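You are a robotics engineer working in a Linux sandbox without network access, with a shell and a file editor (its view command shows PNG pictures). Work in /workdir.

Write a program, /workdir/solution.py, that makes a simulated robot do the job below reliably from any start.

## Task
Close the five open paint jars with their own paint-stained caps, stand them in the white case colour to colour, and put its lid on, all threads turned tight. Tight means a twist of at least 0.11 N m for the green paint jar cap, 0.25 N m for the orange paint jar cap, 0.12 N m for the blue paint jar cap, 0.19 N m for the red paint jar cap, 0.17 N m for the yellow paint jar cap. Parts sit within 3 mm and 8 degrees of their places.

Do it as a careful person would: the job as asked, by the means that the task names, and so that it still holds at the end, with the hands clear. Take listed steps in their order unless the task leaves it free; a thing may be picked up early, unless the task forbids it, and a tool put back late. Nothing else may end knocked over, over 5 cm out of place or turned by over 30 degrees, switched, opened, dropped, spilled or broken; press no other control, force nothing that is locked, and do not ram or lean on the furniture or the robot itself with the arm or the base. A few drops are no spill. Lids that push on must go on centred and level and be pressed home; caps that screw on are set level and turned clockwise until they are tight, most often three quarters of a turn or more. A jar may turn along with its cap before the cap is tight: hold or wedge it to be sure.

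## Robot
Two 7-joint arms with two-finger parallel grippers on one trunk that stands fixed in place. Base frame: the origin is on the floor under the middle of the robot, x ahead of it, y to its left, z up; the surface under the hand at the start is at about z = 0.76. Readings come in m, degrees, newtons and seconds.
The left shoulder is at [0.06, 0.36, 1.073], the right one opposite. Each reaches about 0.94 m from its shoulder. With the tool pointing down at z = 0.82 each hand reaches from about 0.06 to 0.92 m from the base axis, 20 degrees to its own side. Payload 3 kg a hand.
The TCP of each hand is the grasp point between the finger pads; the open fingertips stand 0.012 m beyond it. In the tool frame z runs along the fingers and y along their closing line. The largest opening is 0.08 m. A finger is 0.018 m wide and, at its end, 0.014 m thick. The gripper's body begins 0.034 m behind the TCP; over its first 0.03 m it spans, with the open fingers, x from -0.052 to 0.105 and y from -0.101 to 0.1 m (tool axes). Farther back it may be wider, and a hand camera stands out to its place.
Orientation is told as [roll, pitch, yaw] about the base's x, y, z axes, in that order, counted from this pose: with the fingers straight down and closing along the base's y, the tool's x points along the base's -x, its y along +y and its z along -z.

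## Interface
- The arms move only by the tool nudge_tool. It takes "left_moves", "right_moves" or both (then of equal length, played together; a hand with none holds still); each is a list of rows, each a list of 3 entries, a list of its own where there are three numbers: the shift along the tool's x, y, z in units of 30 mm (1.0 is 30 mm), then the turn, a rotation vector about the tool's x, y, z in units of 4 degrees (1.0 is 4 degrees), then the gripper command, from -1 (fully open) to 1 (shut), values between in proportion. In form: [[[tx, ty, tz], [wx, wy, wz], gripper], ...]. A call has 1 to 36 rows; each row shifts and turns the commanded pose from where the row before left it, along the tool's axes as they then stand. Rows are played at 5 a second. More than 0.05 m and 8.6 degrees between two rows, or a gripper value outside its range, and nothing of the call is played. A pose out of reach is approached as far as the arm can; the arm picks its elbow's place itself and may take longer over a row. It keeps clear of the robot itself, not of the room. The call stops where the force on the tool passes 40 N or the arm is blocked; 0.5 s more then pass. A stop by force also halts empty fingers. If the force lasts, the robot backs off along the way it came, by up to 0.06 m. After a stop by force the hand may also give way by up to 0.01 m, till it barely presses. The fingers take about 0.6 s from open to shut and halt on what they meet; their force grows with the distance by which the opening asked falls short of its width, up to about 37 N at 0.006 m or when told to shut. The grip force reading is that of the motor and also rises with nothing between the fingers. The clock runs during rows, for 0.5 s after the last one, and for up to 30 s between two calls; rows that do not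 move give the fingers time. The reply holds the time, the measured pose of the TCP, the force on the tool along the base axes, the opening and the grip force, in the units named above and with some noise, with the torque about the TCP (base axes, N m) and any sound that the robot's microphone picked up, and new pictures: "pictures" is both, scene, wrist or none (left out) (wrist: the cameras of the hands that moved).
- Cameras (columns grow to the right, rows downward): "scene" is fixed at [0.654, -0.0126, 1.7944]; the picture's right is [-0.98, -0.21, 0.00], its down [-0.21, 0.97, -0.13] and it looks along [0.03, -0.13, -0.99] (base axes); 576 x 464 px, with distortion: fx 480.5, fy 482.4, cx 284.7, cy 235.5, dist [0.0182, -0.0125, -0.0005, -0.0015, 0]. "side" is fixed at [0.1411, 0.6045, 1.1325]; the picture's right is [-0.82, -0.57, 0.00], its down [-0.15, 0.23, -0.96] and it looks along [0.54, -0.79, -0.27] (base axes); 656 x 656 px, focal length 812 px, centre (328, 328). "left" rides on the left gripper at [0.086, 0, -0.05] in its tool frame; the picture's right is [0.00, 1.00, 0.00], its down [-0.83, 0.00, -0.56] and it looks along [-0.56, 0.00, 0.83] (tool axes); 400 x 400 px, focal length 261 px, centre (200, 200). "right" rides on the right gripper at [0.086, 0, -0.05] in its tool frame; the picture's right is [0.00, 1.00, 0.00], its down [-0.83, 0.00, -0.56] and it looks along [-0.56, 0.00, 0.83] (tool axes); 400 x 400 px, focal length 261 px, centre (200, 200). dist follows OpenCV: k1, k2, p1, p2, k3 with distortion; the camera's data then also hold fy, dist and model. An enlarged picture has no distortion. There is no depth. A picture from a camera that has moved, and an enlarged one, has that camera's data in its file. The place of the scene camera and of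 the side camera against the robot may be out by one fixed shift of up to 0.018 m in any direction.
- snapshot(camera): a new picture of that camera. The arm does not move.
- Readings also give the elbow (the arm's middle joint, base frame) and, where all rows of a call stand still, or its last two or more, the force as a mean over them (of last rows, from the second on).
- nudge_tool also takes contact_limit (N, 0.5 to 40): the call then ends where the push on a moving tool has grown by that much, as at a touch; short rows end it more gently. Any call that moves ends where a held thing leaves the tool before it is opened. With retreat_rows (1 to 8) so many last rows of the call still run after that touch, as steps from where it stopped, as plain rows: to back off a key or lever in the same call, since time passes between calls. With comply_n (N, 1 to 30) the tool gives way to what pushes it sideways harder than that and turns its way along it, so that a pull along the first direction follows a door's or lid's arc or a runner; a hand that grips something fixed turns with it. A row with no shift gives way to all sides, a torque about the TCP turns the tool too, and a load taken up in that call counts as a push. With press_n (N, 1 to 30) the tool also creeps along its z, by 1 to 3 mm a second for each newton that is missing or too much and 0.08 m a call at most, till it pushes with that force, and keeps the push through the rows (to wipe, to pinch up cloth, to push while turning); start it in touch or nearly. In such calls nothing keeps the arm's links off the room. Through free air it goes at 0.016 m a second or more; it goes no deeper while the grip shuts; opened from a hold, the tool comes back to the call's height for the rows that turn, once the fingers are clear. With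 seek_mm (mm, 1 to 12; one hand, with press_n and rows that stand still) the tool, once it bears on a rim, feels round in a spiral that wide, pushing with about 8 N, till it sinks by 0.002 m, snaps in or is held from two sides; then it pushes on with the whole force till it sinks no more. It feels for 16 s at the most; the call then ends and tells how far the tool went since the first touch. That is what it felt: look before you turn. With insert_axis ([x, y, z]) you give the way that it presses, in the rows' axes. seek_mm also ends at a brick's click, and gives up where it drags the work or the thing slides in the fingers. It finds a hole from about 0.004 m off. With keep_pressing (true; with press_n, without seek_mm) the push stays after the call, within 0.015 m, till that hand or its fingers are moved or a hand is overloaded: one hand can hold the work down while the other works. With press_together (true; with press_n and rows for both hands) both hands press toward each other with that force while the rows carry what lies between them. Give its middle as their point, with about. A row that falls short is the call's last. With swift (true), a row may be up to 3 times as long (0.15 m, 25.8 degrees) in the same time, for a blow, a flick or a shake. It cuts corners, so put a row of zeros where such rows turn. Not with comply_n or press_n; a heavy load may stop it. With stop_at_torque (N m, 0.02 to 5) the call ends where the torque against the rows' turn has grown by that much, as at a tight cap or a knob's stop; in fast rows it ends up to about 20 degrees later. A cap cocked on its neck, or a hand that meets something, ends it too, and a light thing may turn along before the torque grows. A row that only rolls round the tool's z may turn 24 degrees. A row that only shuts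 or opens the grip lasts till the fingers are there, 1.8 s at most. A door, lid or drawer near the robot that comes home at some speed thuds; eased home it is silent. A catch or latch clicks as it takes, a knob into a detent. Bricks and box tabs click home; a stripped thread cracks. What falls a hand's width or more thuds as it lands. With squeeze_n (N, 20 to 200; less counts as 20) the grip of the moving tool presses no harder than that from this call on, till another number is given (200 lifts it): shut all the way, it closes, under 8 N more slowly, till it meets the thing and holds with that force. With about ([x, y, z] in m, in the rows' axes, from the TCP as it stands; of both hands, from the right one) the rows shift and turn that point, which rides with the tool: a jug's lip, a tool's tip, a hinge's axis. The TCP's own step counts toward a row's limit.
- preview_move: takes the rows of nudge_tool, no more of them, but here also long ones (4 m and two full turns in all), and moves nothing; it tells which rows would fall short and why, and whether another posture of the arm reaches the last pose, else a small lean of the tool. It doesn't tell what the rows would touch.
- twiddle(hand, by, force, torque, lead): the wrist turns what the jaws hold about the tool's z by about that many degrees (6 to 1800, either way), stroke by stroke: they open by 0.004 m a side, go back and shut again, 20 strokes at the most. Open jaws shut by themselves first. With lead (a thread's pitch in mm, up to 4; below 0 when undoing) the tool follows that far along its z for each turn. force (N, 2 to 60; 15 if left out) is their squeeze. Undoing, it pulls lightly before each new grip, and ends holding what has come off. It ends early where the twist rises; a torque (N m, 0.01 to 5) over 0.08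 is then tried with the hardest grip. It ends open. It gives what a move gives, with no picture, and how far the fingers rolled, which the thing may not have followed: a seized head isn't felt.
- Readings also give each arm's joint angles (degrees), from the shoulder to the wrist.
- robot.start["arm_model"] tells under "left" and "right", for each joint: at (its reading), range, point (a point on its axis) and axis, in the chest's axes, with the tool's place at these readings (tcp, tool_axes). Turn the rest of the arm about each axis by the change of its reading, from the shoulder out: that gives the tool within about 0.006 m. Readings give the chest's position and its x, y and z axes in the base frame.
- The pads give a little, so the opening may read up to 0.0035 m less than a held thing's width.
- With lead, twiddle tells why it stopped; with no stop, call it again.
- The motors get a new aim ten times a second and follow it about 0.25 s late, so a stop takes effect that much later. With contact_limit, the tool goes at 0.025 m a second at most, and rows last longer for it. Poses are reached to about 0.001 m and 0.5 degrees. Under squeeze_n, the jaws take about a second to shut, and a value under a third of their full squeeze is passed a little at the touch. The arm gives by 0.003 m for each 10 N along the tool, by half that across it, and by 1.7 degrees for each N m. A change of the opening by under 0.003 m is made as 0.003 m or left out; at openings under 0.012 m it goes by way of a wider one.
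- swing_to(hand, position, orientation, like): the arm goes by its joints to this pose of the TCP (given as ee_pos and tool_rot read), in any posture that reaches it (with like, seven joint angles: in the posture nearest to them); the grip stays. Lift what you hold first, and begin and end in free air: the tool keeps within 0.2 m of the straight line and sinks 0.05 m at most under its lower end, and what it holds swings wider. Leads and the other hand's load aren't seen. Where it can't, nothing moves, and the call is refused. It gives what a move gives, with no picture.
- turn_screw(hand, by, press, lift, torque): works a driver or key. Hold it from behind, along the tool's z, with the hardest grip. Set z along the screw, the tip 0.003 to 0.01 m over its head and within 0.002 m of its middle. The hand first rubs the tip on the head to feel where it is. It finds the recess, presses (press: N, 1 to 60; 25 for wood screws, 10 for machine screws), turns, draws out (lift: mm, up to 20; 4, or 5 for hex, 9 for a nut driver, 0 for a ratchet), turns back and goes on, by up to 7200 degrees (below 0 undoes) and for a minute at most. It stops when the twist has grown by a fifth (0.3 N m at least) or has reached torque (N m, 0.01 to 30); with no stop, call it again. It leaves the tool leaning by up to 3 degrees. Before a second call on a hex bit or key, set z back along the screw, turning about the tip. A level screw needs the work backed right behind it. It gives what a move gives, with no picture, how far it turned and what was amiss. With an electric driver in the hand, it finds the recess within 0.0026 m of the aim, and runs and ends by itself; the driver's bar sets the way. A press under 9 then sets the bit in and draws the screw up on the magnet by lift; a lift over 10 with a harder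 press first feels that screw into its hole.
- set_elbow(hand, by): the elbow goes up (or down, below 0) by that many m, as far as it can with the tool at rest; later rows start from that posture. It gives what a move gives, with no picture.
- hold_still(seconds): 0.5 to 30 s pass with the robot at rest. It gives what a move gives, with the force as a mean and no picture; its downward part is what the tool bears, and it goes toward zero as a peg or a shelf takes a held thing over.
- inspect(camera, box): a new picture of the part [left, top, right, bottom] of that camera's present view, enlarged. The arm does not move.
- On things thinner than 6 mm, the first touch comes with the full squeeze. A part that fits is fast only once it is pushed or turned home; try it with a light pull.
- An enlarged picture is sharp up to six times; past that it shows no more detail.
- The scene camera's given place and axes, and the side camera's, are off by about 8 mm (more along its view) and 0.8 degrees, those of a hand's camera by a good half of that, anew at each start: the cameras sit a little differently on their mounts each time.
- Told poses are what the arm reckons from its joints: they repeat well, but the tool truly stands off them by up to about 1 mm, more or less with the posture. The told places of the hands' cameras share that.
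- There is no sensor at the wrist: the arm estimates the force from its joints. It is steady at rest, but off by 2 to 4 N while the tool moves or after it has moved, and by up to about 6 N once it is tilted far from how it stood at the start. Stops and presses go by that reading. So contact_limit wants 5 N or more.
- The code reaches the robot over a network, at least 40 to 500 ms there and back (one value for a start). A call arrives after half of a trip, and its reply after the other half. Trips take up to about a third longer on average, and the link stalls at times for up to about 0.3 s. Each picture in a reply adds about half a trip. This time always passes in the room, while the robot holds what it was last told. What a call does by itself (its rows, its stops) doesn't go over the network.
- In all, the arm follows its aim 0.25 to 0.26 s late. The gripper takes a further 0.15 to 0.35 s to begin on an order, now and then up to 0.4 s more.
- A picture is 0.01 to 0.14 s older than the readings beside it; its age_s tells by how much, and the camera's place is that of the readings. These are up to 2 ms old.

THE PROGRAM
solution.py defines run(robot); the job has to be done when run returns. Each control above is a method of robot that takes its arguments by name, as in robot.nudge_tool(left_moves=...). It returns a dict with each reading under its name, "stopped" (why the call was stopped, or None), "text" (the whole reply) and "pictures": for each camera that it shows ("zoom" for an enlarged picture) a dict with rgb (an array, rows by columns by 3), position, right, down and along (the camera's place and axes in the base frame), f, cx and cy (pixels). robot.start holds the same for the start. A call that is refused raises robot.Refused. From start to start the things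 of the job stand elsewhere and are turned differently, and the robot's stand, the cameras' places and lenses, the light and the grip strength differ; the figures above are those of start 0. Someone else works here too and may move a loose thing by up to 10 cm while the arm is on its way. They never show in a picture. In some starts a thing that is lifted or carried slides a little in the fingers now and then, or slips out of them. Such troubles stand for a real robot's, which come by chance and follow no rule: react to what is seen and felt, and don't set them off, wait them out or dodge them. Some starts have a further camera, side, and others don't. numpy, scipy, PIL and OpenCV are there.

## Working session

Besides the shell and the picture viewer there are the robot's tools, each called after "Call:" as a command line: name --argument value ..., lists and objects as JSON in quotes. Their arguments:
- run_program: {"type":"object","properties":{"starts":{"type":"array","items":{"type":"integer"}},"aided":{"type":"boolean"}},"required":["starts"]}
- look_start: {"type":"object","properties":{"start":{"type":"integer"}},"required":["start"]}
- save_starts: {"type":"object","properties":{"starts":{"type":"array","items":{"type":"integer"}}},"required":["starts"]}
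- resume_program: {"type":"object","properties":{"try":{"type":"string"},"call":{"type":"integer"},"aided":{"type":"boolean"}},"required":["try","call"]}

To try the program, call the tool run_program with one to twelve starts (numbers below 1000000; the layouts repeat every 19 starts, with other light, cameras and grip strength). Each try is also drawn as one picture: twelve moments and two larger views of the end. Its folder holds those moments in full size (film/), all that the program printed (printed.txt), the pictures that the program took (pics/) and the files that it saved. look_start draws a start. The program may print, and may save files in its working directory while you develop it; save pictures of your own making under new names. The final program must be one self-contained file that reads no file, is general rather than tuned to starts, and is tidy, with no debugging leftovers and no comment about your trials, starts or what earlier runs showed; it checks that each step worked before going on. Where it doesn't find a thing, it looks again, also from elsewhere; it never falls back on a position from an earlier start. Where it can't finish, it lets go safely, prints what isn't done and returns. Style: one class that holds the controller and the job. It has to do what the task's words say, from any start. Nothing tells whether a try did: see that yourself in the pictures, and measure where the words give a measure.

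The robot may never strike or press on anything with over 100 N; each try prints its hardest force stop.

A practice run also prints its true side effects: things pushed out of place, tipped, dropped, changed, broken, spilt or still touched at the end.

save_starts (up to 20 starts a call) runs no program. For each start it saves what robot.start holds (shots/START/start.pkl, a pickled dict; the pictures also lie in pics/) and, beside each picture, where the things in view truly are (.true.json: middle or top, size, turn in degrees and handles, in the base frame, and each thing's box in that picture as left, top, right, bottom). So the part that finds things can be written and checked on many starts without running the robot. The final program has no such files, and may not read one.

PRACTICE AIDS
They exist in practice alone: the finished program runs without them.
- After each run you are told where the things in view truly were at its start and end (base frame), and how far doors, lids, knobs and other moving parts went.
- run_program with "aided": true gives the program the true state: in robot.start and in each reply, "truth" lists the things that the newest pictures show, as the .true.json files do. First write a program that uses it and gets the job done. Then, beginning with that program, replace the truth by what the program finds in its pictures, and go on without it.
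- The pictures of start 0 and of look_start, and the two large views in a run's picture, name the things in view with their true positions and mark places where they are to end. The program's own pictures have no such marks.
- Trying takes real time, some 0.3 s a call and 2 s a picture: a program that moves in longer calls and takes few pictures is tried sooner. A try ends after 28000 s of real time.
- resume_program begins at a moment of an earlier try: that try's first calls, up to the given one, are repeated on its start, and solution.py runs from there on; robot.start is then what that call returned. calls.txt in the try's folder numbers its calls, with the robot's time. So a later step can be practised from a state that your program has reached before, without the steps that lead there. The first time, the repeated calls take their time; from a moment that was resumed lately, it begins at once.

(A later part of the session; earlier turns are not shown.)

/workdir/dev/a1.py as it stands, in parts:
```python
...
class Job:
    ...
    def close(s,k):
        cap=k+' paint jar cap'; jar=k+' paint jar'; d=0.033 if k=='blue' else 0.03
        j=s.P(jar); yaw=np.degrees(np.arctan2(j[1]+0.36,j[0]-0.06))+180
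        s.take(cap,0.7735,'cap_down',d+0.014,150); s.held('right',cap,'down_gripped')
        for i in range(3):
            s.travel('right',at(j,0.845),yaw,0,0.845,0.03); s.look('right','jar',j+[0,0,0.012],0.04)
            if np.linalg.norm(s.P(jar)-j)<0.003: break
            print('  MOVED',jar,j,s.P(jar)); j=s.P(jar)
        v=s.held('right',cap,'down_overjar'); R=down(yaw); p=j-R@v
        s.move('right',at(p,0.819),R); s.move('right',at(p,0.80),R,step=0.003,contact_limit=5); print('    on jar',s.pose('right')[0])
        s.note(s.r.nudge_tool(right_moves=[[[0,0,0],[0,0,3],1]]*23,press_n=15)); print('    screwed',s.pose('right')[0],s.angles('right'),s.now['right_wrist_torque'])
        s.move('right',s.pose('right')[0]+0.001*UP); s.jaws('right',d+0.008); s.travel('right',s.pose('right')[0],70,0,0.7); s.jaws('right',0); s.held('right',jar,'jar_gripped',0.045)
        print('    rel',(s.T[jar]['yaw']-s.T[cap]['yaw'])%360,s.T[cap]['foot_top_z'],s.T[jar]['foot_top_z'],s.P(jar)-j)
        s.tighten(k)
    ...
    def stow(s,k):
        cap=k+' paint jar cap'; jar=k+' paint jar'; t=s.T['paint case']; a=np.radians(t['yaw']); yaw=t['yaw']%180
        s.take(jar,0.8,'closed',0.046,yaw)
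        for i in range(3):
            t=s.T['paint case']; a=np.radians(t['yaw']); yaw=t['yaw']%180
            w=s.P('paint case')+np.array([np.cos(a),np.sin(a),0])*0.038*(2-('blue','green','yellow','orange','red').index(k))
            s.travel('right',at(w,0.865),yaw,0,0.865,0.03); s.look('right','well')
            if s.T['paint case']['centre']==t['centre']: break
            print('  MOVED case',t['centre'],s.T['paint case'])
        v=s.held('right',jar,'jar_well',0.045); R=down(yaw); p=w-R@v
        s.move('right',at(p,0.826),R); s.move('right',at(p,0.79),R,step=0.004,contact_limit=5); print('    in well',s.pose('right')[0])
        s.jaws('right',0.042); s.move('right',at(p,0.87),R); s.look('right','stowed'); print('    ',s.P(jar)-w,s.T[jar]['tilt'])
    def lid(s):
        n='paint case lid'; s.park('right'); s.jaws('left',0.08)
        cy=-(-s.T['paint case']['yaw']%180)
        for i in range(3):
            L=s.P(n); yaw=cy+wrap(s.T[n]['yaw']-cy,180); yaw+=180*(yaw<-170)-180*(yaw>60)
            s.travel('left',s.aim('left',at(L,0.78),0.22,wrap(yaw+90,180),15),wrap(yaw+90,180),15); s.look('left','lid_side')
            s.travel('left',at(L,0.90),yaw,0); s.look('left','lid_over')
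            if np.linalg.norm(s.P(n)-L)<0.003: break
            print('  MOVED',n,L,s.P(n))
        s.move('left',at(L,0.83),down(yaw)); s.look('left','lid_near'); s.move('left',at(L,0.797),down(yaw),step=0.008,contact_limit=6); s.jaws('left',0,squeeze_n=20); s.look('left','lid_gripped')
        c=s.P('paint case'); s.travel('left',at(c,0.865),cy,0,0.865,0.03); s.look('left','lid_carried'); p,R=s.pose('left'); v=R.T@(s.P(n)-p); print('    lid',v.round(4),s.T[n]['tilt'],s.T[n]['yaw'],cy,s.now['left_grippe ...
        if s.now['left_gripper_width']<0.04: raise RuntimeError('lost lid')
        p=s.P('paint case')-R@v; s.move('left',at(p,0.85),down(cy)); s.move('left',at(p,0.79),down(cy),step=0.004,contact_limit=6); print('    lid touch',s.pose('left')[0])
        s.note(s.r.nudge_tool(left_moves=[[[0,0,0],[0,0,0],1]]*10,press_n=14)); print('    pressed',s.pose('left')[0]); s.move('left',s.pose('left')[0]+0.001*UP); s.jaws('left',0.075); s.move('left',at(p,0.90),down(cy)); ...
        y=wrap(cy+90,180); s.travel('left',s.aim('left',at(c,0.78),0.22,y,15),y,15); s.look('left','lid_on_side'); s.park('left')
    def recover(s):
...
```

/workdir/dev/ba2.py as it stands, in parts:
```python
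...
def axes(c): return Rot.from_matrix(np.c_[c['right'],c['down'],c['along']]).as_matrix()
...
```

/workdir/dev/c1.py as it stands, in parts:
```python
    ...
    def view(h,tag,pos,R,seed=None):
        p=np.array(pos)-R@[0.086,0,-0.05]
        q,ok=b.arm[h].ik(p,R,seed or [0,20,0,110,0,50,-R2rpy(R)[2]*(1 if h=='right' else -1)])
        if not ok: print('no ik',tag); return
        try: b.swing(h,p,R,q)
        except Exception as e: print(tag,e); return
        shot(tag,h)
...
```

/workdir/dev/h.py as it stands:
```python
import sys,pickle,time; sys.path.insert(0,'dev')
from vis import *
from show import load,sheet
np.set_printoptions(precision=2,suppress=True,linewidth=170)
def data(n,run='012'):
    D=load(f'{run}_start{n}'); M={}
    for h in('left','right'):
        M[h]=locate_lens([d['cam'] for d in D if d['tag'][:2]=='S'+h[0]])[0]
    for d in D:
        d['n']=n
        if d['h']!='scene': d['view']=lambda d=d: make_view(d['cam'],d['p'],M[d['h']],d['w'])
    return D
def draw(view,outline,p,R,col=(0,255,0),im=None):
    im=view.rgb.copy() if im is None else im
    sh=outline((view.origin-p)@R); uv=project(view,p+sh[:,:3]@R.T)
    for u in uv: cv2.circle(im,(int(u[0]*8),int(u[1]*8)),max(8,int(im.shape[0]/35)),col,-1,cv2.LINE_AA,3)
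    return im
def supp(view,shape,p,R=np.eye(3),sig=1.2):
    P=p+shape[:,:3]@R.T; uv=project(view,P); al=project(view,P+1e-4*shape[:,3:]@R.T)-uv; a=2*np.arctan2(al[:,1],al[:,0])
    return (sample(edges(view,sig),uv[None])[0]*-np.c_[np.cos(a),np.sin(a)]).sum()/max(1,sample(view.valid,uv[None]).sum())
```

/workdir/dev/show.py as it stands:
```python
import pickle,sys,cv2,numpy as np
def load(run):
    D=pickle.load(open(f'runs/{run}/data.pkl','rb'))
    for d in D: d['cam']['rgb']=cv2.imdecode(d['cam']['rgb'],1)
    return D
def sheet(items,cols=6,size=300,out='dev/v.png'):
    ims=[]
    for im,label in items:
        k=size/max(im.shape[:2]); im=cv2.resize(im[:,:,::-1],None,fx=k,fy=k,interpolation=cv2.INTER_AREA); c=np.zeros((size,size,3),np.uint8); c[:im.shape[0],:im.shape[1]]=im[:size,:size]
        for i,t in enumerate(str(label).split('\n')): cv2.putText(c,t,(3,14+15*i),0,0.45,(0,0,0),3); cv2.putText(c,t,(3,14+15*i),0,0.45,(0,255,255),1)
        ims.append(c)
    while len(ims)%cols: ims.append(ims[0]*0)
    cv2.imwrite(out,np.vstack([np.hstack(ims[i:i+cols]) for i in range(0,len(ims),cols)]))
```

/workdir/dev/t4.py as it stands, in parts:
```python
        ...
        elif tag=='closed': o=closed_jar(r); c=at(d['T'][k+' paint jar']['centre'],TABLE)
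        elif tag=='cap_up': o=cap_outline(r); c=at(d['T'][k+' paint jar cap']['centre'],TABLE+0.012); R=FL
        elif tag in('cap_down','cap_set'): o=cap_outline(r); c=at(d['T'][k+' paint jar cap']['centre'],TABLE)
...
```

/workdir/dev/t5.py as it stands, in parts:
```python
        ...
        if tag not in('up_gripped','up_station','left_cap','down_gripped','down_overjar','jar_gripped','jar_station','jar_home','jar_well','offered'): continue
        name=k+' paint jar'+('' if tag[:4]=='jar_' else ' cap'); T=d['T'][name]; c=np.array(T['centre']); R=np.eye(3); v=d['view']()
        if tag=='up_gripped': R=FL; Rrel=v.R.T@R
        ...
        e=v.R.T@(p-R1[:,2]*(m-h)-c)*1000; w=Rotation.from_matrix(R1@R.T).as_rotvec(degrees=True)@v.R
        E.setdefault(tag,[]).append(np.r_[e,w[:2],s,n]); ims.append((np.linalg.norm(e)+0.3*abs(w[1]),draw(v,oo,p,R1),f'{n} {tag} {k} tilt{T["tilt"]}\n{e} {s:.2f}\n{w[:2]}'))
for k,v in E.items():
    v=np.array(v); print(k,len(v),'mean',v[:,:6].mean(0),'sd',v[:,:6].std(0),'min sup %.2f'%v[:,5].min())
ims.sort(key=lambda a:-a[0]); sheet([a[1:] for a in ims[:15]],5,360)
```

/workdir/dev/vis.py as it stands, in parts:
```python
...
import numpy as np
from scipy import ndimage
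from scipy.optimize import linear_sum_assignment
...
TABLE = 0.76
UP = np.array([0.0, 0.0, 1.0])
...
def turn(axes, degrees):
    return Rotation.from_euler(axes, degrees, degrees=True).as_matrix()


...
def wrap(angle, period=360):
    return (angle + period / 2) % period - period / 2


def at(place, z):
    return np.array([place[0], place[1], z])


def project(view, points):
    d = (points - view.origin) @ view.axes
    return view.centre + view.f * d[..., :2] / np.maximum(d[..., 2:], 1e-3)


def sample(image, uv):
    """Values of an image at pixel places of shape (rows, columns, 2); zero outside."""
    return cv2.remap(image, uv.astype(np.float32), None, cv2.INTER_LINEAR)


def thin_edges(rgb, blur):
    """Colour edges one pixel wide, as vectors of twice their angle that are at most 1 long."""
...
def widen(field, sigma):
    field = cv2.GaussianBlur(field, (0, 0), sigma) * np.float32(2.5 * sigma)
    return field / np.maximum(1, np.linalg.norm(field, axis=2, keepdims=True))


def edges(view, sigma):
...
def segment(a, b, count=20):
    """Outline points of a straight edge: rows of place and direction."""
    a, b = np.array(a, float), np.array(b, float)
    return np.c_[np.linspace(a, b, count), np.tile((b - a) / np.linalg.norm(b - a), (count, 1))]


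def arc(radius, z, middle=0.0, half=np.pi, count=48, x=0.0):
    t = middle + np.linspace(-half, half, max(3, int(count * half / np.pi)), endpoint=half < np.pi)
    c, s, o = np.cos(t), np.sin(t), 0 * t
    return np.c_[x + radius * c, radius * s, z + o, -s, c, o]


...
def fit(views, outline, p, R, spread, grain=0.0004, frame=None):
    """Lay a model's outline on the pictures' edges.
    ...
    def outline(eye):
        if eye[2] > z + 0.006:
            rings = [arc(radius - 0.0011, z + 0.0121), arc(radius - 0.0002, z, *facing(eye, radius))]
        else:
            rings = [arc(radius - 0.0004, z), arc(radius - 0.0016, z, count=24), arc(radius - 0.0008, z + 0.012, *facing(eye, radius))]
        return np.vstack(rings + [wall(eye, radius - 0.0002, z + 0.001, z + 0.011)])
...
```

View /workdir/dev/v.png

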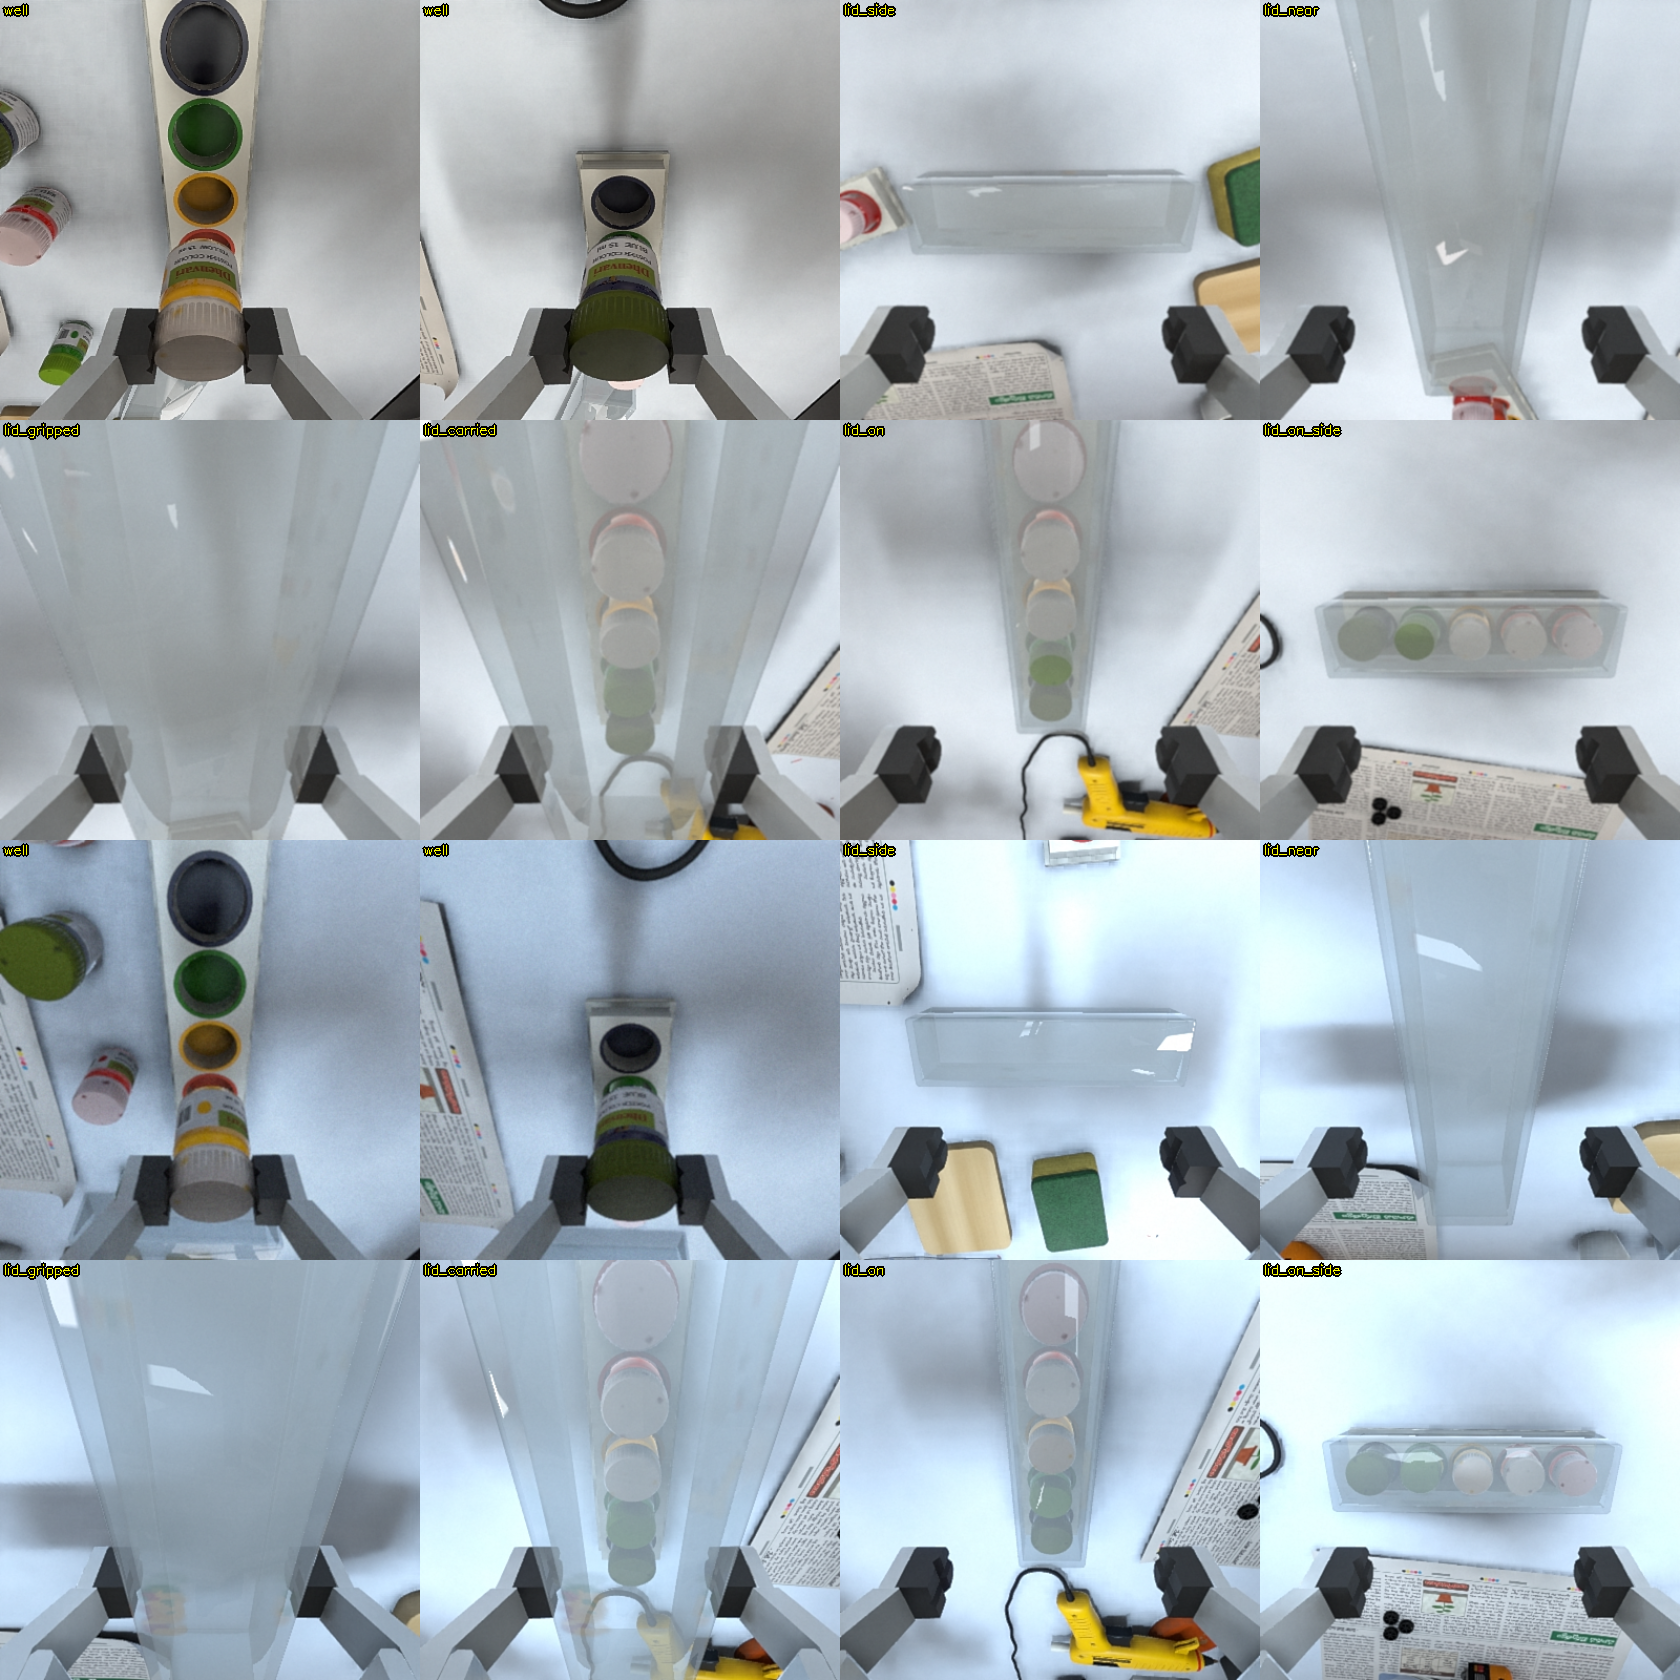

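```bash
cd /workdir && cat > dev/t6.py <<'E'
from h import *
ORDER=('blue','green','yellow','orange','red')
def sup(v,P,T):
    uv=project(v,P); al=project(v,P+1e-4*T)-uv; a=2*np.arctan2(al[...,1],al[...,0]); n=P.shape[-2]
    e=sample(edges(v,1.0),uv.reshape(-1,n,2)).reshape(uv.shape); return -(e[...,0]*np.cos(a)+e[...,1]*np.sin(a)).mean(-1)
acc={}; ax={}
rs=np.arange(0.012,0.022,0.0002); zs=np.arange(0.0,0.024,0.0004); Z=np.arange(-0.002,0.056,0.0005); W=np.arange(0.018,0.032,0.00025); L=np.arange(0.092,0.108,0.00025)
def box(v,c,R,key):
    t=np.linspace(-1,1,20)
    w,z,u=np.meshgrid(W,Z,t); acc.setdefault(key+'long',[]).append(np.mean([sup(v,c+np.stack([u*0.09,s*w,z],-1)@R.T,R[:,0]) for s in(-1,1)],0)); ax[key+'long']=(W,Z)
    l,z,u=np.meshgrid(L,Z,t); acc.setdefault(key+'end',[]).append(np.mean([sup(v,c+np.stack([s*l,u*0.02,z],-1)@R.T,R[:,1]) for s in(-1,1)],0)); ax[key+'end']=(L,Z)
for n in (0,1,2,3,4,5,6,8,9):
    for d in data(n):
        if d['tag']=='well':
            T=d['T']['paint case']; R=turn('z',T['yaw']); c=at(T['centre'],TABLE)+R[:,0]*0.038*(2-ORDER.index(d['col'])); v=d['view']()
            r,z,t=np.meshgrid(rs,zs,np.linspace(-np.pi,np.pi,40,endpoint=False)); acc.setdefault('well',[]).append(sup(v,c+np.stack([r*np.cos(t),r*np.sin(t),z],-1),np.stack([-np.sin(t),np.cos(t),0*t],-1))); ax['well']=(rs,zs)
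        if d['tag'] in('lid_side','lid_over','Sl0','Sr2') and 'paint case lid' in d['seen']:
            T=d['T']['paint case lid']; box(d['view'](),at(T['centre'],TABLE),turn('z',T['yaw']),'lid')
        if d['tag'] in('lid_on_side','lid_on'):
            T=d['T']['paint case lid']; box(d['view'](),at(T['centre'],TABLE),turn('z',T['yaw']),'on'); print(T['foot_top_z'],end='')
        if d['tag'] in('well','stowed','Sr2','Sr3'):
            T=d['T']['paint case']; box(d['view'](),at(T['centre'],TABLE),turn('z',T['yaw']),'case')
print()
for k,v in acc.items():
    a=np.mean(v,0); pk=np.argwhere((a==ndimage.maximum_filter(a,7))&(a>0.5*a.max())); pk=sorted(pk.tolist(),key=lambda q:-a[q[0],q[1]])
    print(k,[(round(float(ax[k][0][q[1]])*1e3,1),round(float(ax[k][1][q[0]])*1e3,1),round(float(a[q[0],q[1]]),2)) for q in pk[:9]])
E
python dev/t6.py
```

```text
[0.766, 0.81][0.766, 0.81][0.766, 0.81][0.766, 0.81][0.766, 0.811][0.766, 0.811][0.766, 0.811][0.766, 0.811][0.766, 0.81][0.766, 0.81][0.766, 0.81][0.766, 0.81][0.766, 0.81][0.766, 0.81][0.766, 0.811][0.766, 0.811][0.766, 0.81][0.766, 0.81]
lidlong [(26.8, 42.0, 0.42), (29.0, 28.5, 0.42), (28.3, 35.0, 0.42), (24.0, 37.0, 0.4), (25.8, 29.5, 0.38), (27.5, 17.5, 0.36), (23.0, 4.0, 0.36)]
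lidend [(102.8, 42.5, 0.33), (102.0, 33.5, 0.25), (105.8, 35.5, 0.23), (96.0, 47.5, 0.2), (99.5, 1.5, 0.2)]
caselong [(27.5, -1.5, 0.45), (18.0, 16.5, 0.24), (19.2, 7.0, 0.23)]
caseend [(98.2, 17.0, 0.26), (103.0, 6.5, 0.2), (102.3, 2.0, 0.2), (103.8, 10.0, 0.2), (99.8, 9.5, 0.18), (95.0, -2.0, 0.16), (104.0, 18.5, 0.16), (106.3, 16.0, 0.14), (95.0, 21.0, 0.13)]
well [(18.2, 18.0, 0.71), (15.8, 17.6, 0.62), (16.8, 20.0, 0.57), (13.8, 7.2, 0.48)]
onlong [(29.0, 33.5, 0.45), (26.8, 47.0, 0.42), (31.5, 23.5, 0.41), (24.3, 41.5, 0.39), (29.8, 9.5, 0.36), (23.8, 14.5, 0.33), (18.8, 2.5, 0.28), (26.3, -2.0, 0.25)]
onend [(107.8, 38.5, 0.34), (102.5, 48.5, 0.33), (104.8, 33.5, 0.26), (98.8, 45.0, 0.26), (97.0, 46.5, 0.26), (93.5, 55.0, 0.24), (96.5, 53.0, 0.23)]
```

```bash
cd /workdir && cat >> dev/vis.py <<'E'


def oblong(a, b, z):
    return np.vstack([segment((-a, s * b, z), (a, s * b, z), 40) for s in (-1, 1)]
                     + [segment((s * a, -b, z), (s * a, b, z), 24) for s in (-1, 1)])


def lid_outline(eye):
    """The lid's top, and those edges of its mouth that face `eye`."""
    mouth = oblong(0.102, 0.0265, 0.0)
    outward = np.sign(mouth[:, :3]) * mouth[:, [4, 3, 5]]
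    return np.vstack([oblong(0.102, 0.0265, 0.0437), mouth[((eye - mouth[:, :3]) * outward).sum(1) > 0]])


def well_outline(x=0.0):
    return np.vstack([arc(0.0182, 0.018, x=x), arc(0.0159, 0.018, x=x, count=32)])
E
cat > dev/t7.py <<'E'
from h import *
ORDER=('blue','green','yellow','orange','red')
rng=np.random.default_rng(0); E={}; ims=[]
for n in range(10):
    for d in data(n):
        tag=d['tag']
        if tag in('lid_side','lid_on_side','lid_over','lid_near') and 'paint case lid' in d['seen']:
            T=d['T']['paint case lid']; R=turn('z',T['yaw']); c=at(T['centre'],T['foot_top_z'][0]); o=lid_outline; sp=[0.004,0.004,0.002*(tag=='lid_on_side'),0,0,2]
        elif tag=='well':
            T=d['T']['paint case']; R=turn('z',T['yaw']); c=at(T['centre'],TABLE)+R[:,0]*0.038*(2-ORDER.index(d['col'])); o=lambda eye: well_outline(); sp=[0.004,0.004,0,0,0,0]
        else: continue
        v=d['view'](); p,R1,s=fit([v],o,c+np.r_[rng.uniform(-0.003,0.003,2),0],turn('z',rng.uniform(-1,1)*sp[5])@R,sp)
        e=R.T@(p-c)*1000; w=Rotation.from_matrix(R1@R.T).as_rotvec(degrees=True)[2]
        E.setdefault(tag,[]).append(np.r_[e,w,s])
        if tag in('lid_side','lid_on_side'): ims.append((np.linalg.norm(e),draw(v,o,p,R1)[130:270],f'{n} {tag}\n{e} {w:.1f} {s:.2f}'))
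for k,v in E.items():
    v=np.array(v); print(k,len(v),'mean',v.mean(0),'sd',v.std(0),'max',np.abs(v).max(0),'min sup %.2f'%v[:,-1].min())
ims.sort(key=lambda a:-a[0]); sheet([(np.vstack([a[1] for a in ims[i:i+3]]),' | '.join(a[2].replace('\n',' ') for a in ims[i:i+3]).replace(' | ','\n')) for i in (0,3,6)],3,640)
E
python dev/t7.py
```

```text
well 45 mean [ 0.01 -0.2   0.    0.    0.73] sd [0.65 0.34 0.   0.   0.12] max [1.9  1.12 0.   0.   0.89] min sup 0.50
lid_side 10 mean [-0.35  0.15  0.    0.19  0.52] sd [0.94 1.38 0.   0.37 0.06] max [2.02 2.58 0.   0.68 0.65] min sup 0.44
lid_over 10 mean [-1.    0.09  0.    0.25  0.62] sd [1.66 0.45 0.   0.54 0.08] max [4.98 0.83 0.   0.93 0.76] min sup 0.45
lid_near 10 mean [-1.67  0.07  0.    0.15  0.52] sd [2.23 0.5  0.   0.58 0.07] max [6.25 0.91 0.   1.04 0.6 ] min sup 0.38
lid_on_side 9 mean [ 0.23 -1.86 -0.65  0.25  0.53] sd [1.18 2.18 0.59 0.39 0.03] max [2.48 5.74 1.52 0.68 0.57] min sup 0.49
```

View /workdir/dev/v.png

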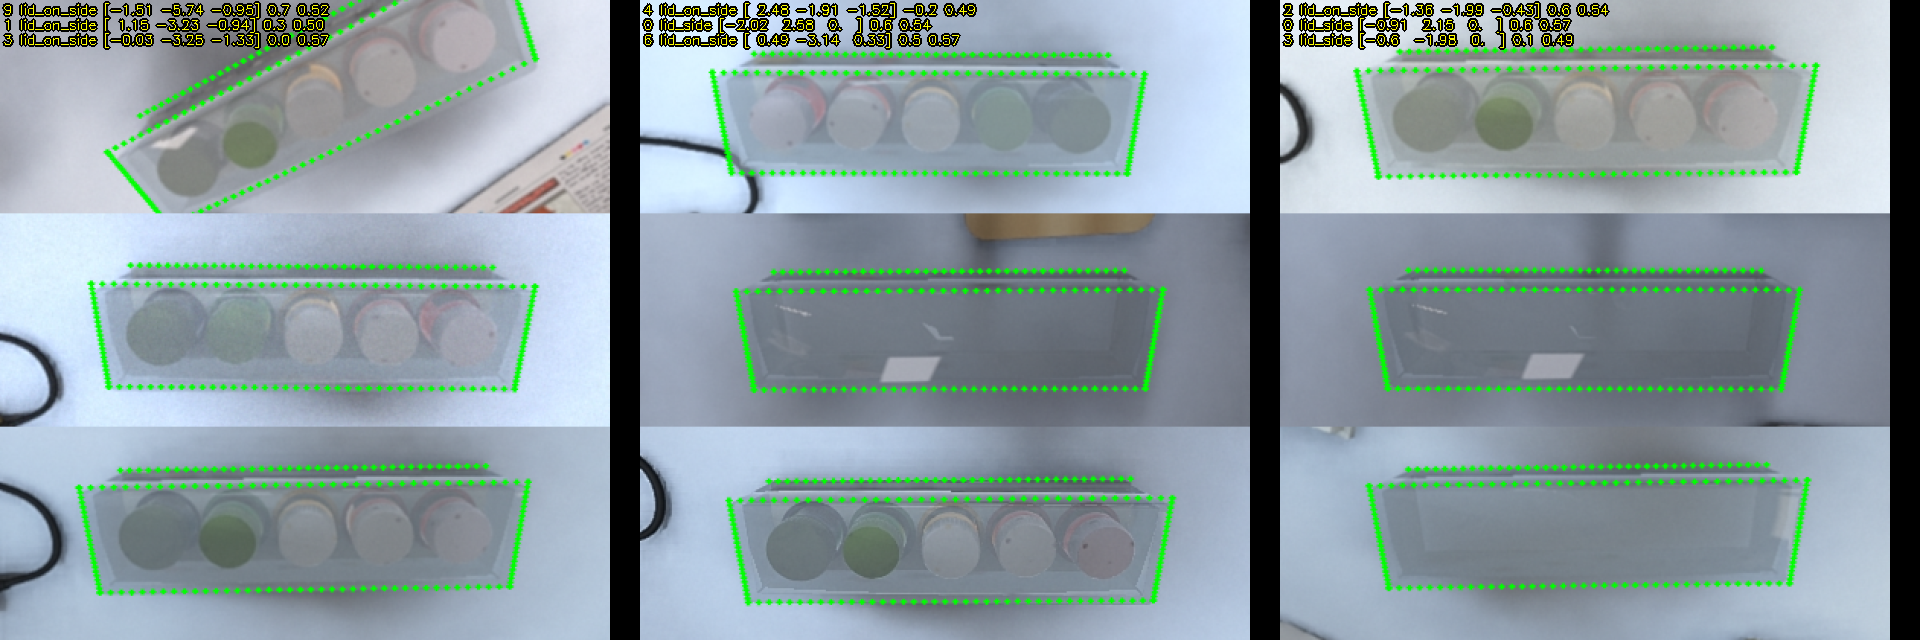

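```bash
cd /workdir && cat > dev/t8.py <<'E'
from h import *
import colorsys
COL=('red','orange','yellow','green','blue'); ORDER=('blue','green','yellow','orange','red')
def white(pics):
    px=np.concatenate([p['rgb'][::4,::4].reshape(-1,3) for p in pics]).astype(float); px=px[(px.max(1)<250)&(px.min(1)>70)]
    return np.median(px/px.mean(1,keepdims=True),0)
def col(v,c,r0,r1,W):
    P=np.vstack([arc(r,0,count=24)[:,:3] for r in np.linspace(r0,r1,5)])+c; uv=project(v,P)[None]
    ok=sample(v.valid,uv)[0]>0.9
    if ok.mean()<0.7: return None
    rgb=np.median(sample(v.rgb,uv)[0][ok],0)/W; h,s,val=colorsys.rgb_to_hsv(*rgb); return [wrap(h*360-90)+90,s,val/np.median(v.rgb)]
A={}
for n in range(10):
    D=data(n); W=white([d['cam'] for d in D if d['tag'][:2]=='Sr']); print(W,end='')
    for d in D:
        if d['tag'] in('Sr1','Sr2','Sr3','Cz1','Cz2','Cz4'):
            v=d['view'](); T=d['T']; S=d['tag'][:-1]
            for k in COL:
                it=[('cap'+S,at(T[k+' paint jar cap']['centre'],TABLE+0.003),0.001,0.006)] if k+' paint jar cap' in T else []
                if S=='Sr' and k+' paint jar' in T:
                    R=turn('z',T['paint case']['yaw']); it+=[('jar',at(T[k+' paint jar']['centre'],TABLE+0.036),0.002,0.009),('well',at(T['paint case']['centre'],TABLE+0.018)+R[:,0]*0.038*(2-ORDER.index(k)),0.002,0.016)]
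                for key,c,r0,r1 in it:
                    x=col(v,c,r0,r1,W)
                    if x: A.setdefault((key,k),[]).append(x)
print()
for k in sorted(A): a=np.array(A[k]); print(k,len(a),'hue',np.percentile(a[:,0],[0,5,50,95,100]).round(),'sat',np.percentile(a[:,1],[0,50,100]),'val',np.percentile(a[:,2],[0,50,100]))
E
python dev/t8.py
```

```text
[0.94 0.98 1.08][0.96 0.98 1.07][0.99 1.   1.01][0.96 0.99 1.05][0.95 0.98 1.07][0.89 1.   1.11][0.86 1.   1.14][0.97 1.   1.03][0.96 1.01 1.03][0.94 0.99 1.07]
('capCz', 'blue') 30 hue [234. 236. 239. 241. 241.] sat [0.6  0.7  0.77] val [0.19 0.23 0.26]
('capCz', 'green') 30 hue [ 94.  98. 102. 104. 104.] sat [0.91 0.93 0.97] val [0.48 0.53 0.59]
('capCz', 'orange') 30 hue [11. 11. 12. 14. 14.] sat [0.94 0.99 1.  ] val [0.93 1.09 1.22]
('capCz', 'red') 30 hue [0. 0. 1. 1. 1.] sat [0.92 0.95 0.98] val [0.84 0.95 1.12]
('capCz', 'yellow') 30 hue [37. 37. 38. 40. 40.] sat [0.99 1.   1.  ] val [1.15 1.27 1.41]
('capSr', 'blue') 11 hue [234. 235. 238. 242. 242.] sat [0.68 0.75 0.88] val [0.11 0.13 0.16]
('capSr', 'green') 14 hue [ 90.  92. 100. 103. 104.] sat [0.79 0.94 0.96] val [0.27 0.33 0.46]
('capSr', 'orange') 14 hue [10. 11. 12. 13. 13.] sat [0.78 0.97 0.99] val [0.58 0.7  0.83]
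('capSr', 'red') 15 hue [-1. -0.  0.  2.  4.] sat [0.26 0.95 0.97] val [0.47 0.62 0.81]
('capSr', 'yellow') 15 hue [37. 37. 39. 40. 40.] sat [0.79 0.98 0.99] val [0.74 0.86 1.05]
('jar', 'blue') 25 hue [-84.  73. 234. 248. 251.] sat [0.03 0.18 0.38] val [0.2  0.27 1.5 ]
('jar', 'green') 19 hue [ 72. 105. 113. 124. 125.] sat [0.07 0.45 0.74] val [0.35 0.4  1.34]
('jar', 'orange') 19 hue [ 6.  6.  7. 10. 14.] sat [0.22 0.74 0.86] val [0.7 0.9 1.7]
('jar', 'red') 24 hue [-2. -2. -0.  1.  2.] sat [0.16 0.77 0.88] val [0.63 0.81 1.4 ]
('jar', 'yellow') 22 hue [34. 35. 39. 41. 42.] sat [0.14 0.84 0.97] val [0.77 1.03 1.56]
('well', 'blue') 25 hue [-90. -11. 246. 260. 260.] sat [0.05 0.09 0.18] val [0.24 0.39 0.55]
('well', 'green') 29 hue [103. 103. 108. 116. 116.] sat [0.26 0.4  0.54] val [0.38 0.52 0.7 ]
('well', 'orange') 24 hue [5. 5. 7. 9. 9.] sat [0.44 0.63 0.71] val [0.46 0.85 1.04]
('well', 'red') 24 hue [-0. -0.  1.  3.  4.] sat [0.4  0.59 0.68] val [0.37 0.8  0.93]
('well', 'yellow') 27 hue [34. 35. 36. 37. 37.] sat [0.52 0.69 0.78] val [0.71 0.99 1.18]
```

```bash
cd /workdir && cat >> dev/vis.py <<'E'


def table_grid(middle, half, step):
    offsets = np.arange(-half, half, step)
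    return np.dstack(np.meshgrid(middle[0] + offsets, middle[1] + offsets, TABLE)).reshape(len(offsets), len(offsets), 3)


def candidates(view, parts, yaws, count, weight=None):
    """The likeliest places and turns of a thing on the table, given level parts of its outline."""
    step, reach = 0.0016, 70
    grid = table_grid(view.origin + view.axes[:, 2] * (TABLE - view.origin[2]) / view.axes[2, 2], 0.3, step)
    size = [fft.next_fast_len(len(grid) + reach)] * 2
    spectra = {}
    for z in {part[0, 2] for part in parts}:
        uv = project(view, grid + z * UP)
        shown = cv2.erode(sample(view.valid, uv), np.ones((5, 5)))
        field = widen(thin_edges(sample(view.rgb, uv), 0.8) * shown[..., None], 1.0)
        spectra[z] = fft.fft2(field[..., 0] + 1j * field[..., 1], size)
    maps = []
    for yaw in yaws:
        R, votes = turn("z", yaw)[:2, :2], []
        for part in parts:
            column, row = np.round(part[:, :2] @ R.T / step).astype(int).T
            kernel = np.zeros(size, np.complex64)
            np.add.at(kernel, (row, column), -(part[:, 3:5] @ R.T @ [1, 1j]) ** 2 / len(part))
            votes.append(fft.ifft2(spectra[part[0, 2]] * fft.fft2(kernel).conj()).real[:len(grid), :len(grid)])
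        maps.append(np.mean(votes, 0) + np.min(votes, 0))
    score = np.max(maps, 0) * (1 if weight is None else weight(grid)) / 2
    peaks = np.argwhere((score == ndimage.maximum_filter(score, 15)) & (score > 0.1))
    peaks = sorted(map(tuple, peaks), key=lambda peak: -score[peak])[:count]
    return [(grid[peak], yaws[np.argmax([votes[peak] for votes in maps])], score[peak]) for peak in peaks]


def paint_map(view, white):
    """How much each pixel looks like paint, or like anything else that is dark or strongly coloured."""
    rgb = cv2.GaussianBlur(view.rgb, (0, 0), 0.7) / white
    low = rgb.min(2) / np.percentile(rgb.min(2), 70)
    saturation = 1 - (rgb.min(2) + 5) / (rgb.max(2) + 5)
    return (np.clip(np.maximum(3 * saturation - 0.6, 2.2 - 4 * low), 0, 1) * view.valid).astype(np.float32)
E
sed -i 's/^from scipy import ndimage/from scipy import fft, ndimage/; s/(a, s \* b, z), 40)/(a, s * b, z), 32)/; s/(s \* a, b, z), 24)/(s * a, b, z), 32)/' dev/vis.py
cat > dev/t9.py <<'E'
from h import *
COL=('red','orange','yellow','green','blue')
def white(pics):
    px=np.concatenate([p['rgb'][::4,::4].reshape(-1,3) for p in pics]).astype(float); px=px[(px.max(1)<250)&(px.min(1)>70)]
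    return np.median(px/px.mean(1,keepdims=True),0)
res={}
for n in range(10):
    D=data(n); T={}
    for d in D[:7]: T.update(d['T'])
    for d in D:
        if d['tag'][0] not in'SC' or 'z' in d['tag']: continue
        W=white([e['cam'] for e in D if e['tag'][:2]=='S'+d['h'][0]]); v=d['view'](); pm=paint_map(v,W)
        def wt(z): return lambda g: cv2.GaussianBlur(sample(pm,project(v,g+z*UP)),(0,0),2.5)
        for kind,parts,yaws,w,names,rad in(('jar',np.split(arc(0.0118,0.036),4),[0],wt(0.036),[k+' paint jar' for k in COL],0.02),('cap',np.split(arc(0.015,0.011),4),[0],wt(0.003),[k+' paint jar cap' for k in COL],0.02),
              ('case',[arc(0.0175,0.018,x=x) for x in np.arange(-2,3)*0.038],range(0,180,3),None,['paint case'],0.1),('lid',np.split(oblong(0.102,0.0265,0.0437),4),range(0,180,3),None,['paint case lid'],0.1)):
            vis=[]
            for k in names:
                if k not in T: continue
                c=np.array(T[k]['centre']); P=c+(oblong(rad,0.025,0)[:,:3]@turn('z',T[k]['yaw']).T)+0.015*UP*(kind!='cap')
                if sample(v.valid,project(v,P)[None]).min()>0.5 and np.abs(c-(v.origin+v.axes[:,2]*(TABLE-v.origin[2])/v.axes[2,2])).max()<0.29-rad: vis.append(k)
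            if not vis: continue
            t=time.time(); C=candidates(v,parts,yaws,30,w); t=time.time()-t
            for k in vis:
                e=[np.linalg.norm(c[0][:2]-T[k]['centre'][:2]) for c in C]; i=next((i for i,x in enumerate(e) if x<0.008),99)
                false=[c[2] for c in C if min(np.linalg.norm(c[0][:2]-T[j]['centre'][:2]) for j in names if j in T)>0.015]
                res.setdefault(kind,[]).append((i,C[i][2] if i<99 else 0,false[0] if false else 0,e[i]*1000 if i<99 else 0,t))
                if i>=(8 if rad<0.05 else 1): print(n,d['tag'],k,i,np.array(res[kind][-1]))
for k,v in res.items(): v=np.array(v); print(k,len(v),'\n',np.percentile(v,[0,10,50,90,100],axis=0).T)
E
python dev/t9.py
```

```text
0 Sr1 red paint jar 8 [8.   0.35 0.59 1.01 0.05]
0 Sr2 green paint jar 99 [99.    0.    0.38  0.    0.04]
0 Sr2 blue paint jar 99 [99.    0.    0.38  0.    0.04]
0 Sr3 red paint jar 99 [99.    0.    0.62  0.    0.04]
0 Sr3 red paint jar cap 9 [9.   0.34 0.85 2.26 0.04]
0 Sr3 yellow paint jar cap 17 [17.    0.26  0.85  3.32  0.04]
0 Sr3 green paint jar cap 99 [99.    0.    0.85  0.    0.04]
0 C1 yellow paint jar cap 15 [15.    0.17  0.36  1.62  0.04]
0 C4 yellow paint jar cap 10 [10.    0.22  0.58  4.23  0.04]
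1 Sl0 yellow paint jar 99 [99.    0.    0.48  0.    0.05]
1 Sl1 yellow paint jar 99 [99.    0.    0.54  0.    0.04]
1 Sr0 orange paint jar 99 [99.    0.    0.51  0.    0.04]
1 Sr1 red paint jar 99 [99.    0.    0.53  0.    0.04]
1 Sr1 yellow paint jar 99 [99.    0.    0.53  0.    0.04]
1 Sr2 orange paint jar 99 [99.    0.    0.58  0.    0.04]
1 Sr2 yellow paint jar 10 [10.    0.44  0.58  1.87  0.04]
1 Sr2 blue paint jar 25 [25.    0.15  0.58  6.99  0.04]
1 Sr3 blue paint jar 99 [99.    0.    0.7   0.    0.05]
1 Sr3 red paint jar cap 14 [14.    0.23  0.74  2.41  0.05]
1 C1 yellow paint jar cap 9 [9.   0.24 0.29 0.92 0.04]
1 C2 orange paint jar 99 [99.    0.    0.84  0.    0.04]
1 C2 red paint jar cap 8 [8.   0.29 0.43 1.85 0.05]
1 C2 yellow paint jar cap 15 [15.    0.24  0.43  3.45  0.05]
1 C4 red paint jar cap 10 [10.    0.24  0.33  7.83  0.05]
2 Sl0 yellow paint jar 99 [99.    0.    0.51  0.    0.05]
2 Sr2 orange paint jar 99 [99.    0.    0.54  0.    0.04]
2 Sr2 yellow paint jar 16 [16.    0.3   0.54  1.46  0.04]
2 Sr2 green paint jar 99 [99.    0.    0.54  0.    0.04]
2 Sr2 blue paint jar 23 [23.    0.14  0.54  7.74  0.04]
2 Sr2 yellow paint jar cap 13 [13.    0.29  0.76  3.97  0.05]
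2 Sr3 orange paint jar 99 [99.    0.    0.66  0.    0.04]
2 Sr3 blue paint jar 99 [99.    0.    0.66  0.    0.04]
2 Sr3 yellow paint jar cap 12 [12.    0.28  0.73  3.33  0.04]
2 C0 red paint jar cap 9 [9.   0.28 0.4  2.14 0.04]
2 C2 orange paint jar cap 9 [9.   0.26 0.42 2.67 0.05]
2 C2 yellow paint jar cap 10 [10.    0.26  0.42  1.81  0.05]
2 C4 red paint jar cap 8 [8.   0.24 0.36 4.72 0.04]
3 Sl0 red paint jar 99 [99.    0.    0.58  0.    0.05]
3 Sl1 yellow paint jar 99 [99.    0.    0.53  0.    0.04]
3 Sr1 yellow paint jar 8 [8.   0.35 0.5  3.34 0.04]
3 Sr2 red paint jar 99 [99.    0.    0.5   0.    0.05]
3 Sr2 green paint jar 99 [99.    0.    0.5   0.    0.05]
3 Sr2 blue paint jar 15 [15.    0.28  0.5   3.8   0.05]
3 Sr3 orange paint jar 99 [99.    0.    0.72  0.    0.05]
3 Sr3 blue paint jar 99 [99.    0.    0.72  0.    0.05]
3 Sr3 red paint jar cap 99 [99.    0.    0.67  0.    0.05]
3 Sr3 yellow paint jar cap 25 [25.    0.18  0.67  7.69  0.05]
3 C0 yellow paint jar cap 8 [8.   0.27 0.37 4.19 0.05]
3 C1 yellow paint jar cap 8 [8.   0.27 0.43 2.55 0.05]
3 C2 orange paint jar 8 [8.   0.3  0.75 1.13 0.04]
3 C2 red paint jar cap 10 [10.    0.23  0.36  3.55  0.05]
3 C2 yellow paint jar cap 13 [13.    0.21  0.36  4.84  0.05]
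3 C4 red paint jar cap 12 [12.    0.24  0.39  4.71  0.05]
4 Sr1 red paint jar 99 [99.    0.    0.63  0.    0.04]
4 Sr2 orange paint jar 99 [99.    0.    0.58  0.    0.05]
4 Sr2 green paint jar 99 [99.    0.    0.58  0.    0.05]
4 Sr2 blue paint jar 99 [99.    0.    0.58  0.    0.05]
4 Sr3 red paint jar 99 [99.    0.    0.56  0.    0.05]
4 Sr3 red paint jar cap 9 [9.   0.36 0.81 3.66 0.05]
4 Sr3 yellow paint jar cap 18 [18.    0.21  0.81  0.93  0.05]
4 C1 red paint jar cap 8 [8.   0.28 0.42 1.89 0.05]
4 C1 yellow paint jar cap 10 [10.    0.24  0.42  3.92  0.05]
4 C2 yellow paint jar cap 8 [8.   0.24 0.33 2.33 0.04]
4 C4 yellow paint jar cap 16 [16.    0.21  0.58  6.9   0.05]
5 Sr0 orange paint jar 99 [99.    0.    0.51  0.    0.04]
5 Sr1 red paint jar 99 [99.    0.    0.66  0.    0.04]
5 Sr1 yellow paint jar 99 [99.    0.    0.66  0.    0.04]
5 Sr1 green paint jar 9 [9.   0.34 0.66 4.48 0.04]
5 Sr2 orange paint jar 99 [99.    0.    0.48  0.    0.04]
5 Sr3 blue paint jar 99 [99.    0.    0.71  0.    0.04]
5 Sr3 red paint jar cap 12 [12.    0.24  0.8   0.8   0.04]
5 Sr3 orange paint jar cap 10 [10.    0.26  0.8   4.08  0.04]
5 Sr3 yellow paint jar cap 99 [99.    0.    0.8   0.    0.04]
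5 Sr3 blue paint jar cap 99 [99.    0.    0.8   0.    0.04]
5 C0 yellow paint jar cap 10 [10.    0.25  0.31  5.64  0.04]
5 C0 blue paint jar cap 99 [99.    0.    0.31  0.    0.04]
5 C1 yellow paint jar cap 13 [13.    0.22  0.43  3.06  0.04]
5 C1 blue paint jar cap 99 [99.    0.    0.43  0.    0.04]
5 C2 red paint jar cap 15 [15.    0.22  0.46  6.09  0.04]
5 C2 yellow paint jar cap 19 [19.    0.2   0.46  5.05  0.04]
5 C4 orange paint jar cap 9 [9.   0.28 0.33 6.76 0.04]
5 C4 yellow paint jar cap 12 [12.    0.24  0.33  3.98  0.04]
6 Sl0 green paint jar 99 [99.    0.    0.36  0.    0.04]
6 Sr0 orange paint jar 99 [99.    0.    0.59  0.    0.04]
6 Sr0 blue paint jar 99 [99.    0.    0.59  0.    0.04]
6 Sr1 yellow paint jar 99 [99.    0.    0.52  0.    0.04]
6 Sr2 red paint jar 99 [99.    0.    0.52  0.    0.04]
6 Sr2 blue paint jar 99 [99.    0.    0.52  0.    0.04]
6 Sr3 orange paint jar 28 [28.    0.17  0.64  4.69  0.04]
6 Sr3 yellow paint jar 99 [99.    0.    0.64  0.    0.04]
6 Sr3 blue paint jar 99 [99.    0.    0.64  0.    0.04]
6 Sr3 red paint jar cap 15 [15.    0.25  0.73  3.71  0.04]
6 Sr3 orange paint jar cap 8 [8.   0.34 0.73 3.61 0.04]
6 Sr3 yellow paint jar cap 27 [27.    0.14  0.73  7.24  0.04]
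6 C0 red paint jar cap 9 [9.   0.26 0.38 4.73 0.04]
6 C2 orange paint jar 10 [10.    0.32  0.66  3.87  0.03]
6 C2 yellow paint jar cap 9 [9.   0.24 0.34 2.17 0.03]
6 C4 red paint jar cap 10 [10.    0.24  0.46  1.82  0.04]
7 Sl0 green paint jar 99 [99.    0.    0.35  0.    0.05]
7 Sr0 orange paint jar 99 [99.    0.    0.59  0.    0.05]
7 Sr1 red paint jar 99 [99.    0.    0.56  0.    0.05]
7 Sr1 green paint jar 99 [99.    0.    0.56  0.    0.05]
7 Sr2 orange paint jar 99 [99.    0.    0.5   0.    0.05]
7 Sr2 yellow paint jar 28 [28.    0.1   0.5   5.3   0.05]
7 Sr2 green paint jar 26 [26.    0.1   0.5   5.94  0.05]
7 Sr2 blue paint jar 99 [99.    0.    0.5   0.    0.05]
7 Sr2 yellow paint jar cap 15 [15.    0.2   0.61  1.75  0.04]
7 Sr3 red paint jar cap 23 [23.    0.2   0.78  6.22  0.05]
7 Sr3 orange paint jar cap 9 [9.   0.32 0.78 2.41 0.05]
7 Sr3 yellow paint jar cap 99 [99.    0.    0.78  0.    0.05]
7 Sr3 green paint jar cap 8 [8.   0.35 0.78 3.1  0.05]
7 C0 red paint jar cap 10 [10.    0.24  0.37  4.42  0.04]
7 C1 yellow paint jar cap 8 [8.   0.26 0.4  1.26 0.04]
7 C2 orange paint jar 8 [8.   0.31 0.7  7.44 0.04]
7 C2 red paint jar cap 14 [14.    0.19  0.4   0.64  0.04]
7 C4 red paint jar cap 12 [12.    0.21  0.38  4.36  0.04]
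8 Sl0 yellow paint jar 99 [99.    0.    0.3   0.    0.06]
8 Sl0 green paint jar 99 [99.    0.    0.3   0.    0.06]
8 Sr0 orange paint jar 99 [99.    0.    0.52  0.    0.05]
8 Sr2 yellow paint jar 22 [22.    0.16  0.56  7.45  0.05]
8 Sr2 green paint jar 99 [99.    0.    0.56  0.    0.05]
8 Sr3 orange paint jar 99 [99.    0.    0.7   0.    0.05]
8 Sr3 blue paint jar 99 [99.    0.    0.7   0.    0.05]
8 Sr3 red paint jar cap 14 [14.    0.24  0.8   3.27  0.05]
8 Sr3 yellow paint jar cap 29 [29.    0.17  0.8   5.38  0.05]
8 C0 yellow paint jar cap 12 [12.    0.26  0.38  6.12  0.04]
8 C2 orange paint jar 99 [99.    0.    0.78  0.    0.05]
9 Sl0 green paint jar 99 [99.    0.    0.4   0.    0.04]
9 Sr0 red paint jar 99 [99.    0.    0.62  0.    0.04]
9 Sr2 red paint jar 99 [99.    0.    0.62  0.    0.04]
9 Sr2 blue paint jar 99 [99.    0.    0.62  0.    0.04]
9 Sr3 yellow paint jar 99 [99.    0.    0.68  0.    0.04]
9 Sr3 red paint jar cap 13 [13.    0.3   0.82  2.98  0.04]
9 Sr3 orange paint jar cap 9 [9.   0.35 0.82 2.99 0.04]
9 Sr3 yellow paint jar cap 24 [24.    0.22  0.82  4.15  0.04]
9 C2 yellow paint jar cap 8 [8.   0.22 0.25 6.96 0.04]
9 C4 yellow paint jar cap 11 [11.    0.18  0.48  6.26  0.04]
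jar 155 
 [[ 0.    1.    7.   99.   99.  ]
 [ 0.    0.    0.38  0.59  0.7 ]
 [ 0.3   0.48  0.56  0.68  0.84]
 [ 0.    0.    2.19  6.93  7.98]
 [ 0.03  0.04  0.04  0.05  0.06]]
lid 19 
 [[0.   0.   0.   0.   0.  ]
 [0.41 0.42 0.51 0.63 0.7 ]
 [0.2  0.2  0.29 0.42 0.46]
 [0.51 1.1  3.04 3.95 5.16]
 [0.53 0.54 0.57 0.62 0.62]]
case 17 
 [[0.   0.   0.   0.   0.  ]
 [0.72 0.73 0.8  0.83 0.84]
 [0.36 0.37 0.39 0.42 0.45]
 [0.24 0.75 2.28 3.81 4.21]
 [0.67 0.69 0.72 0.75 0.77]]
cap 237 
 [[ 0.    0.    4.   13.4  99.  ]
 [ 0.    0.22  0.36  0.72  0.84]
 [ 0.25  0.32  0.42  0.8   0.85]
 [ 0.    0.97  2.7   5.58  7.83]
 [ 0.03  0.04  0.04  0.05  0.05]]
```

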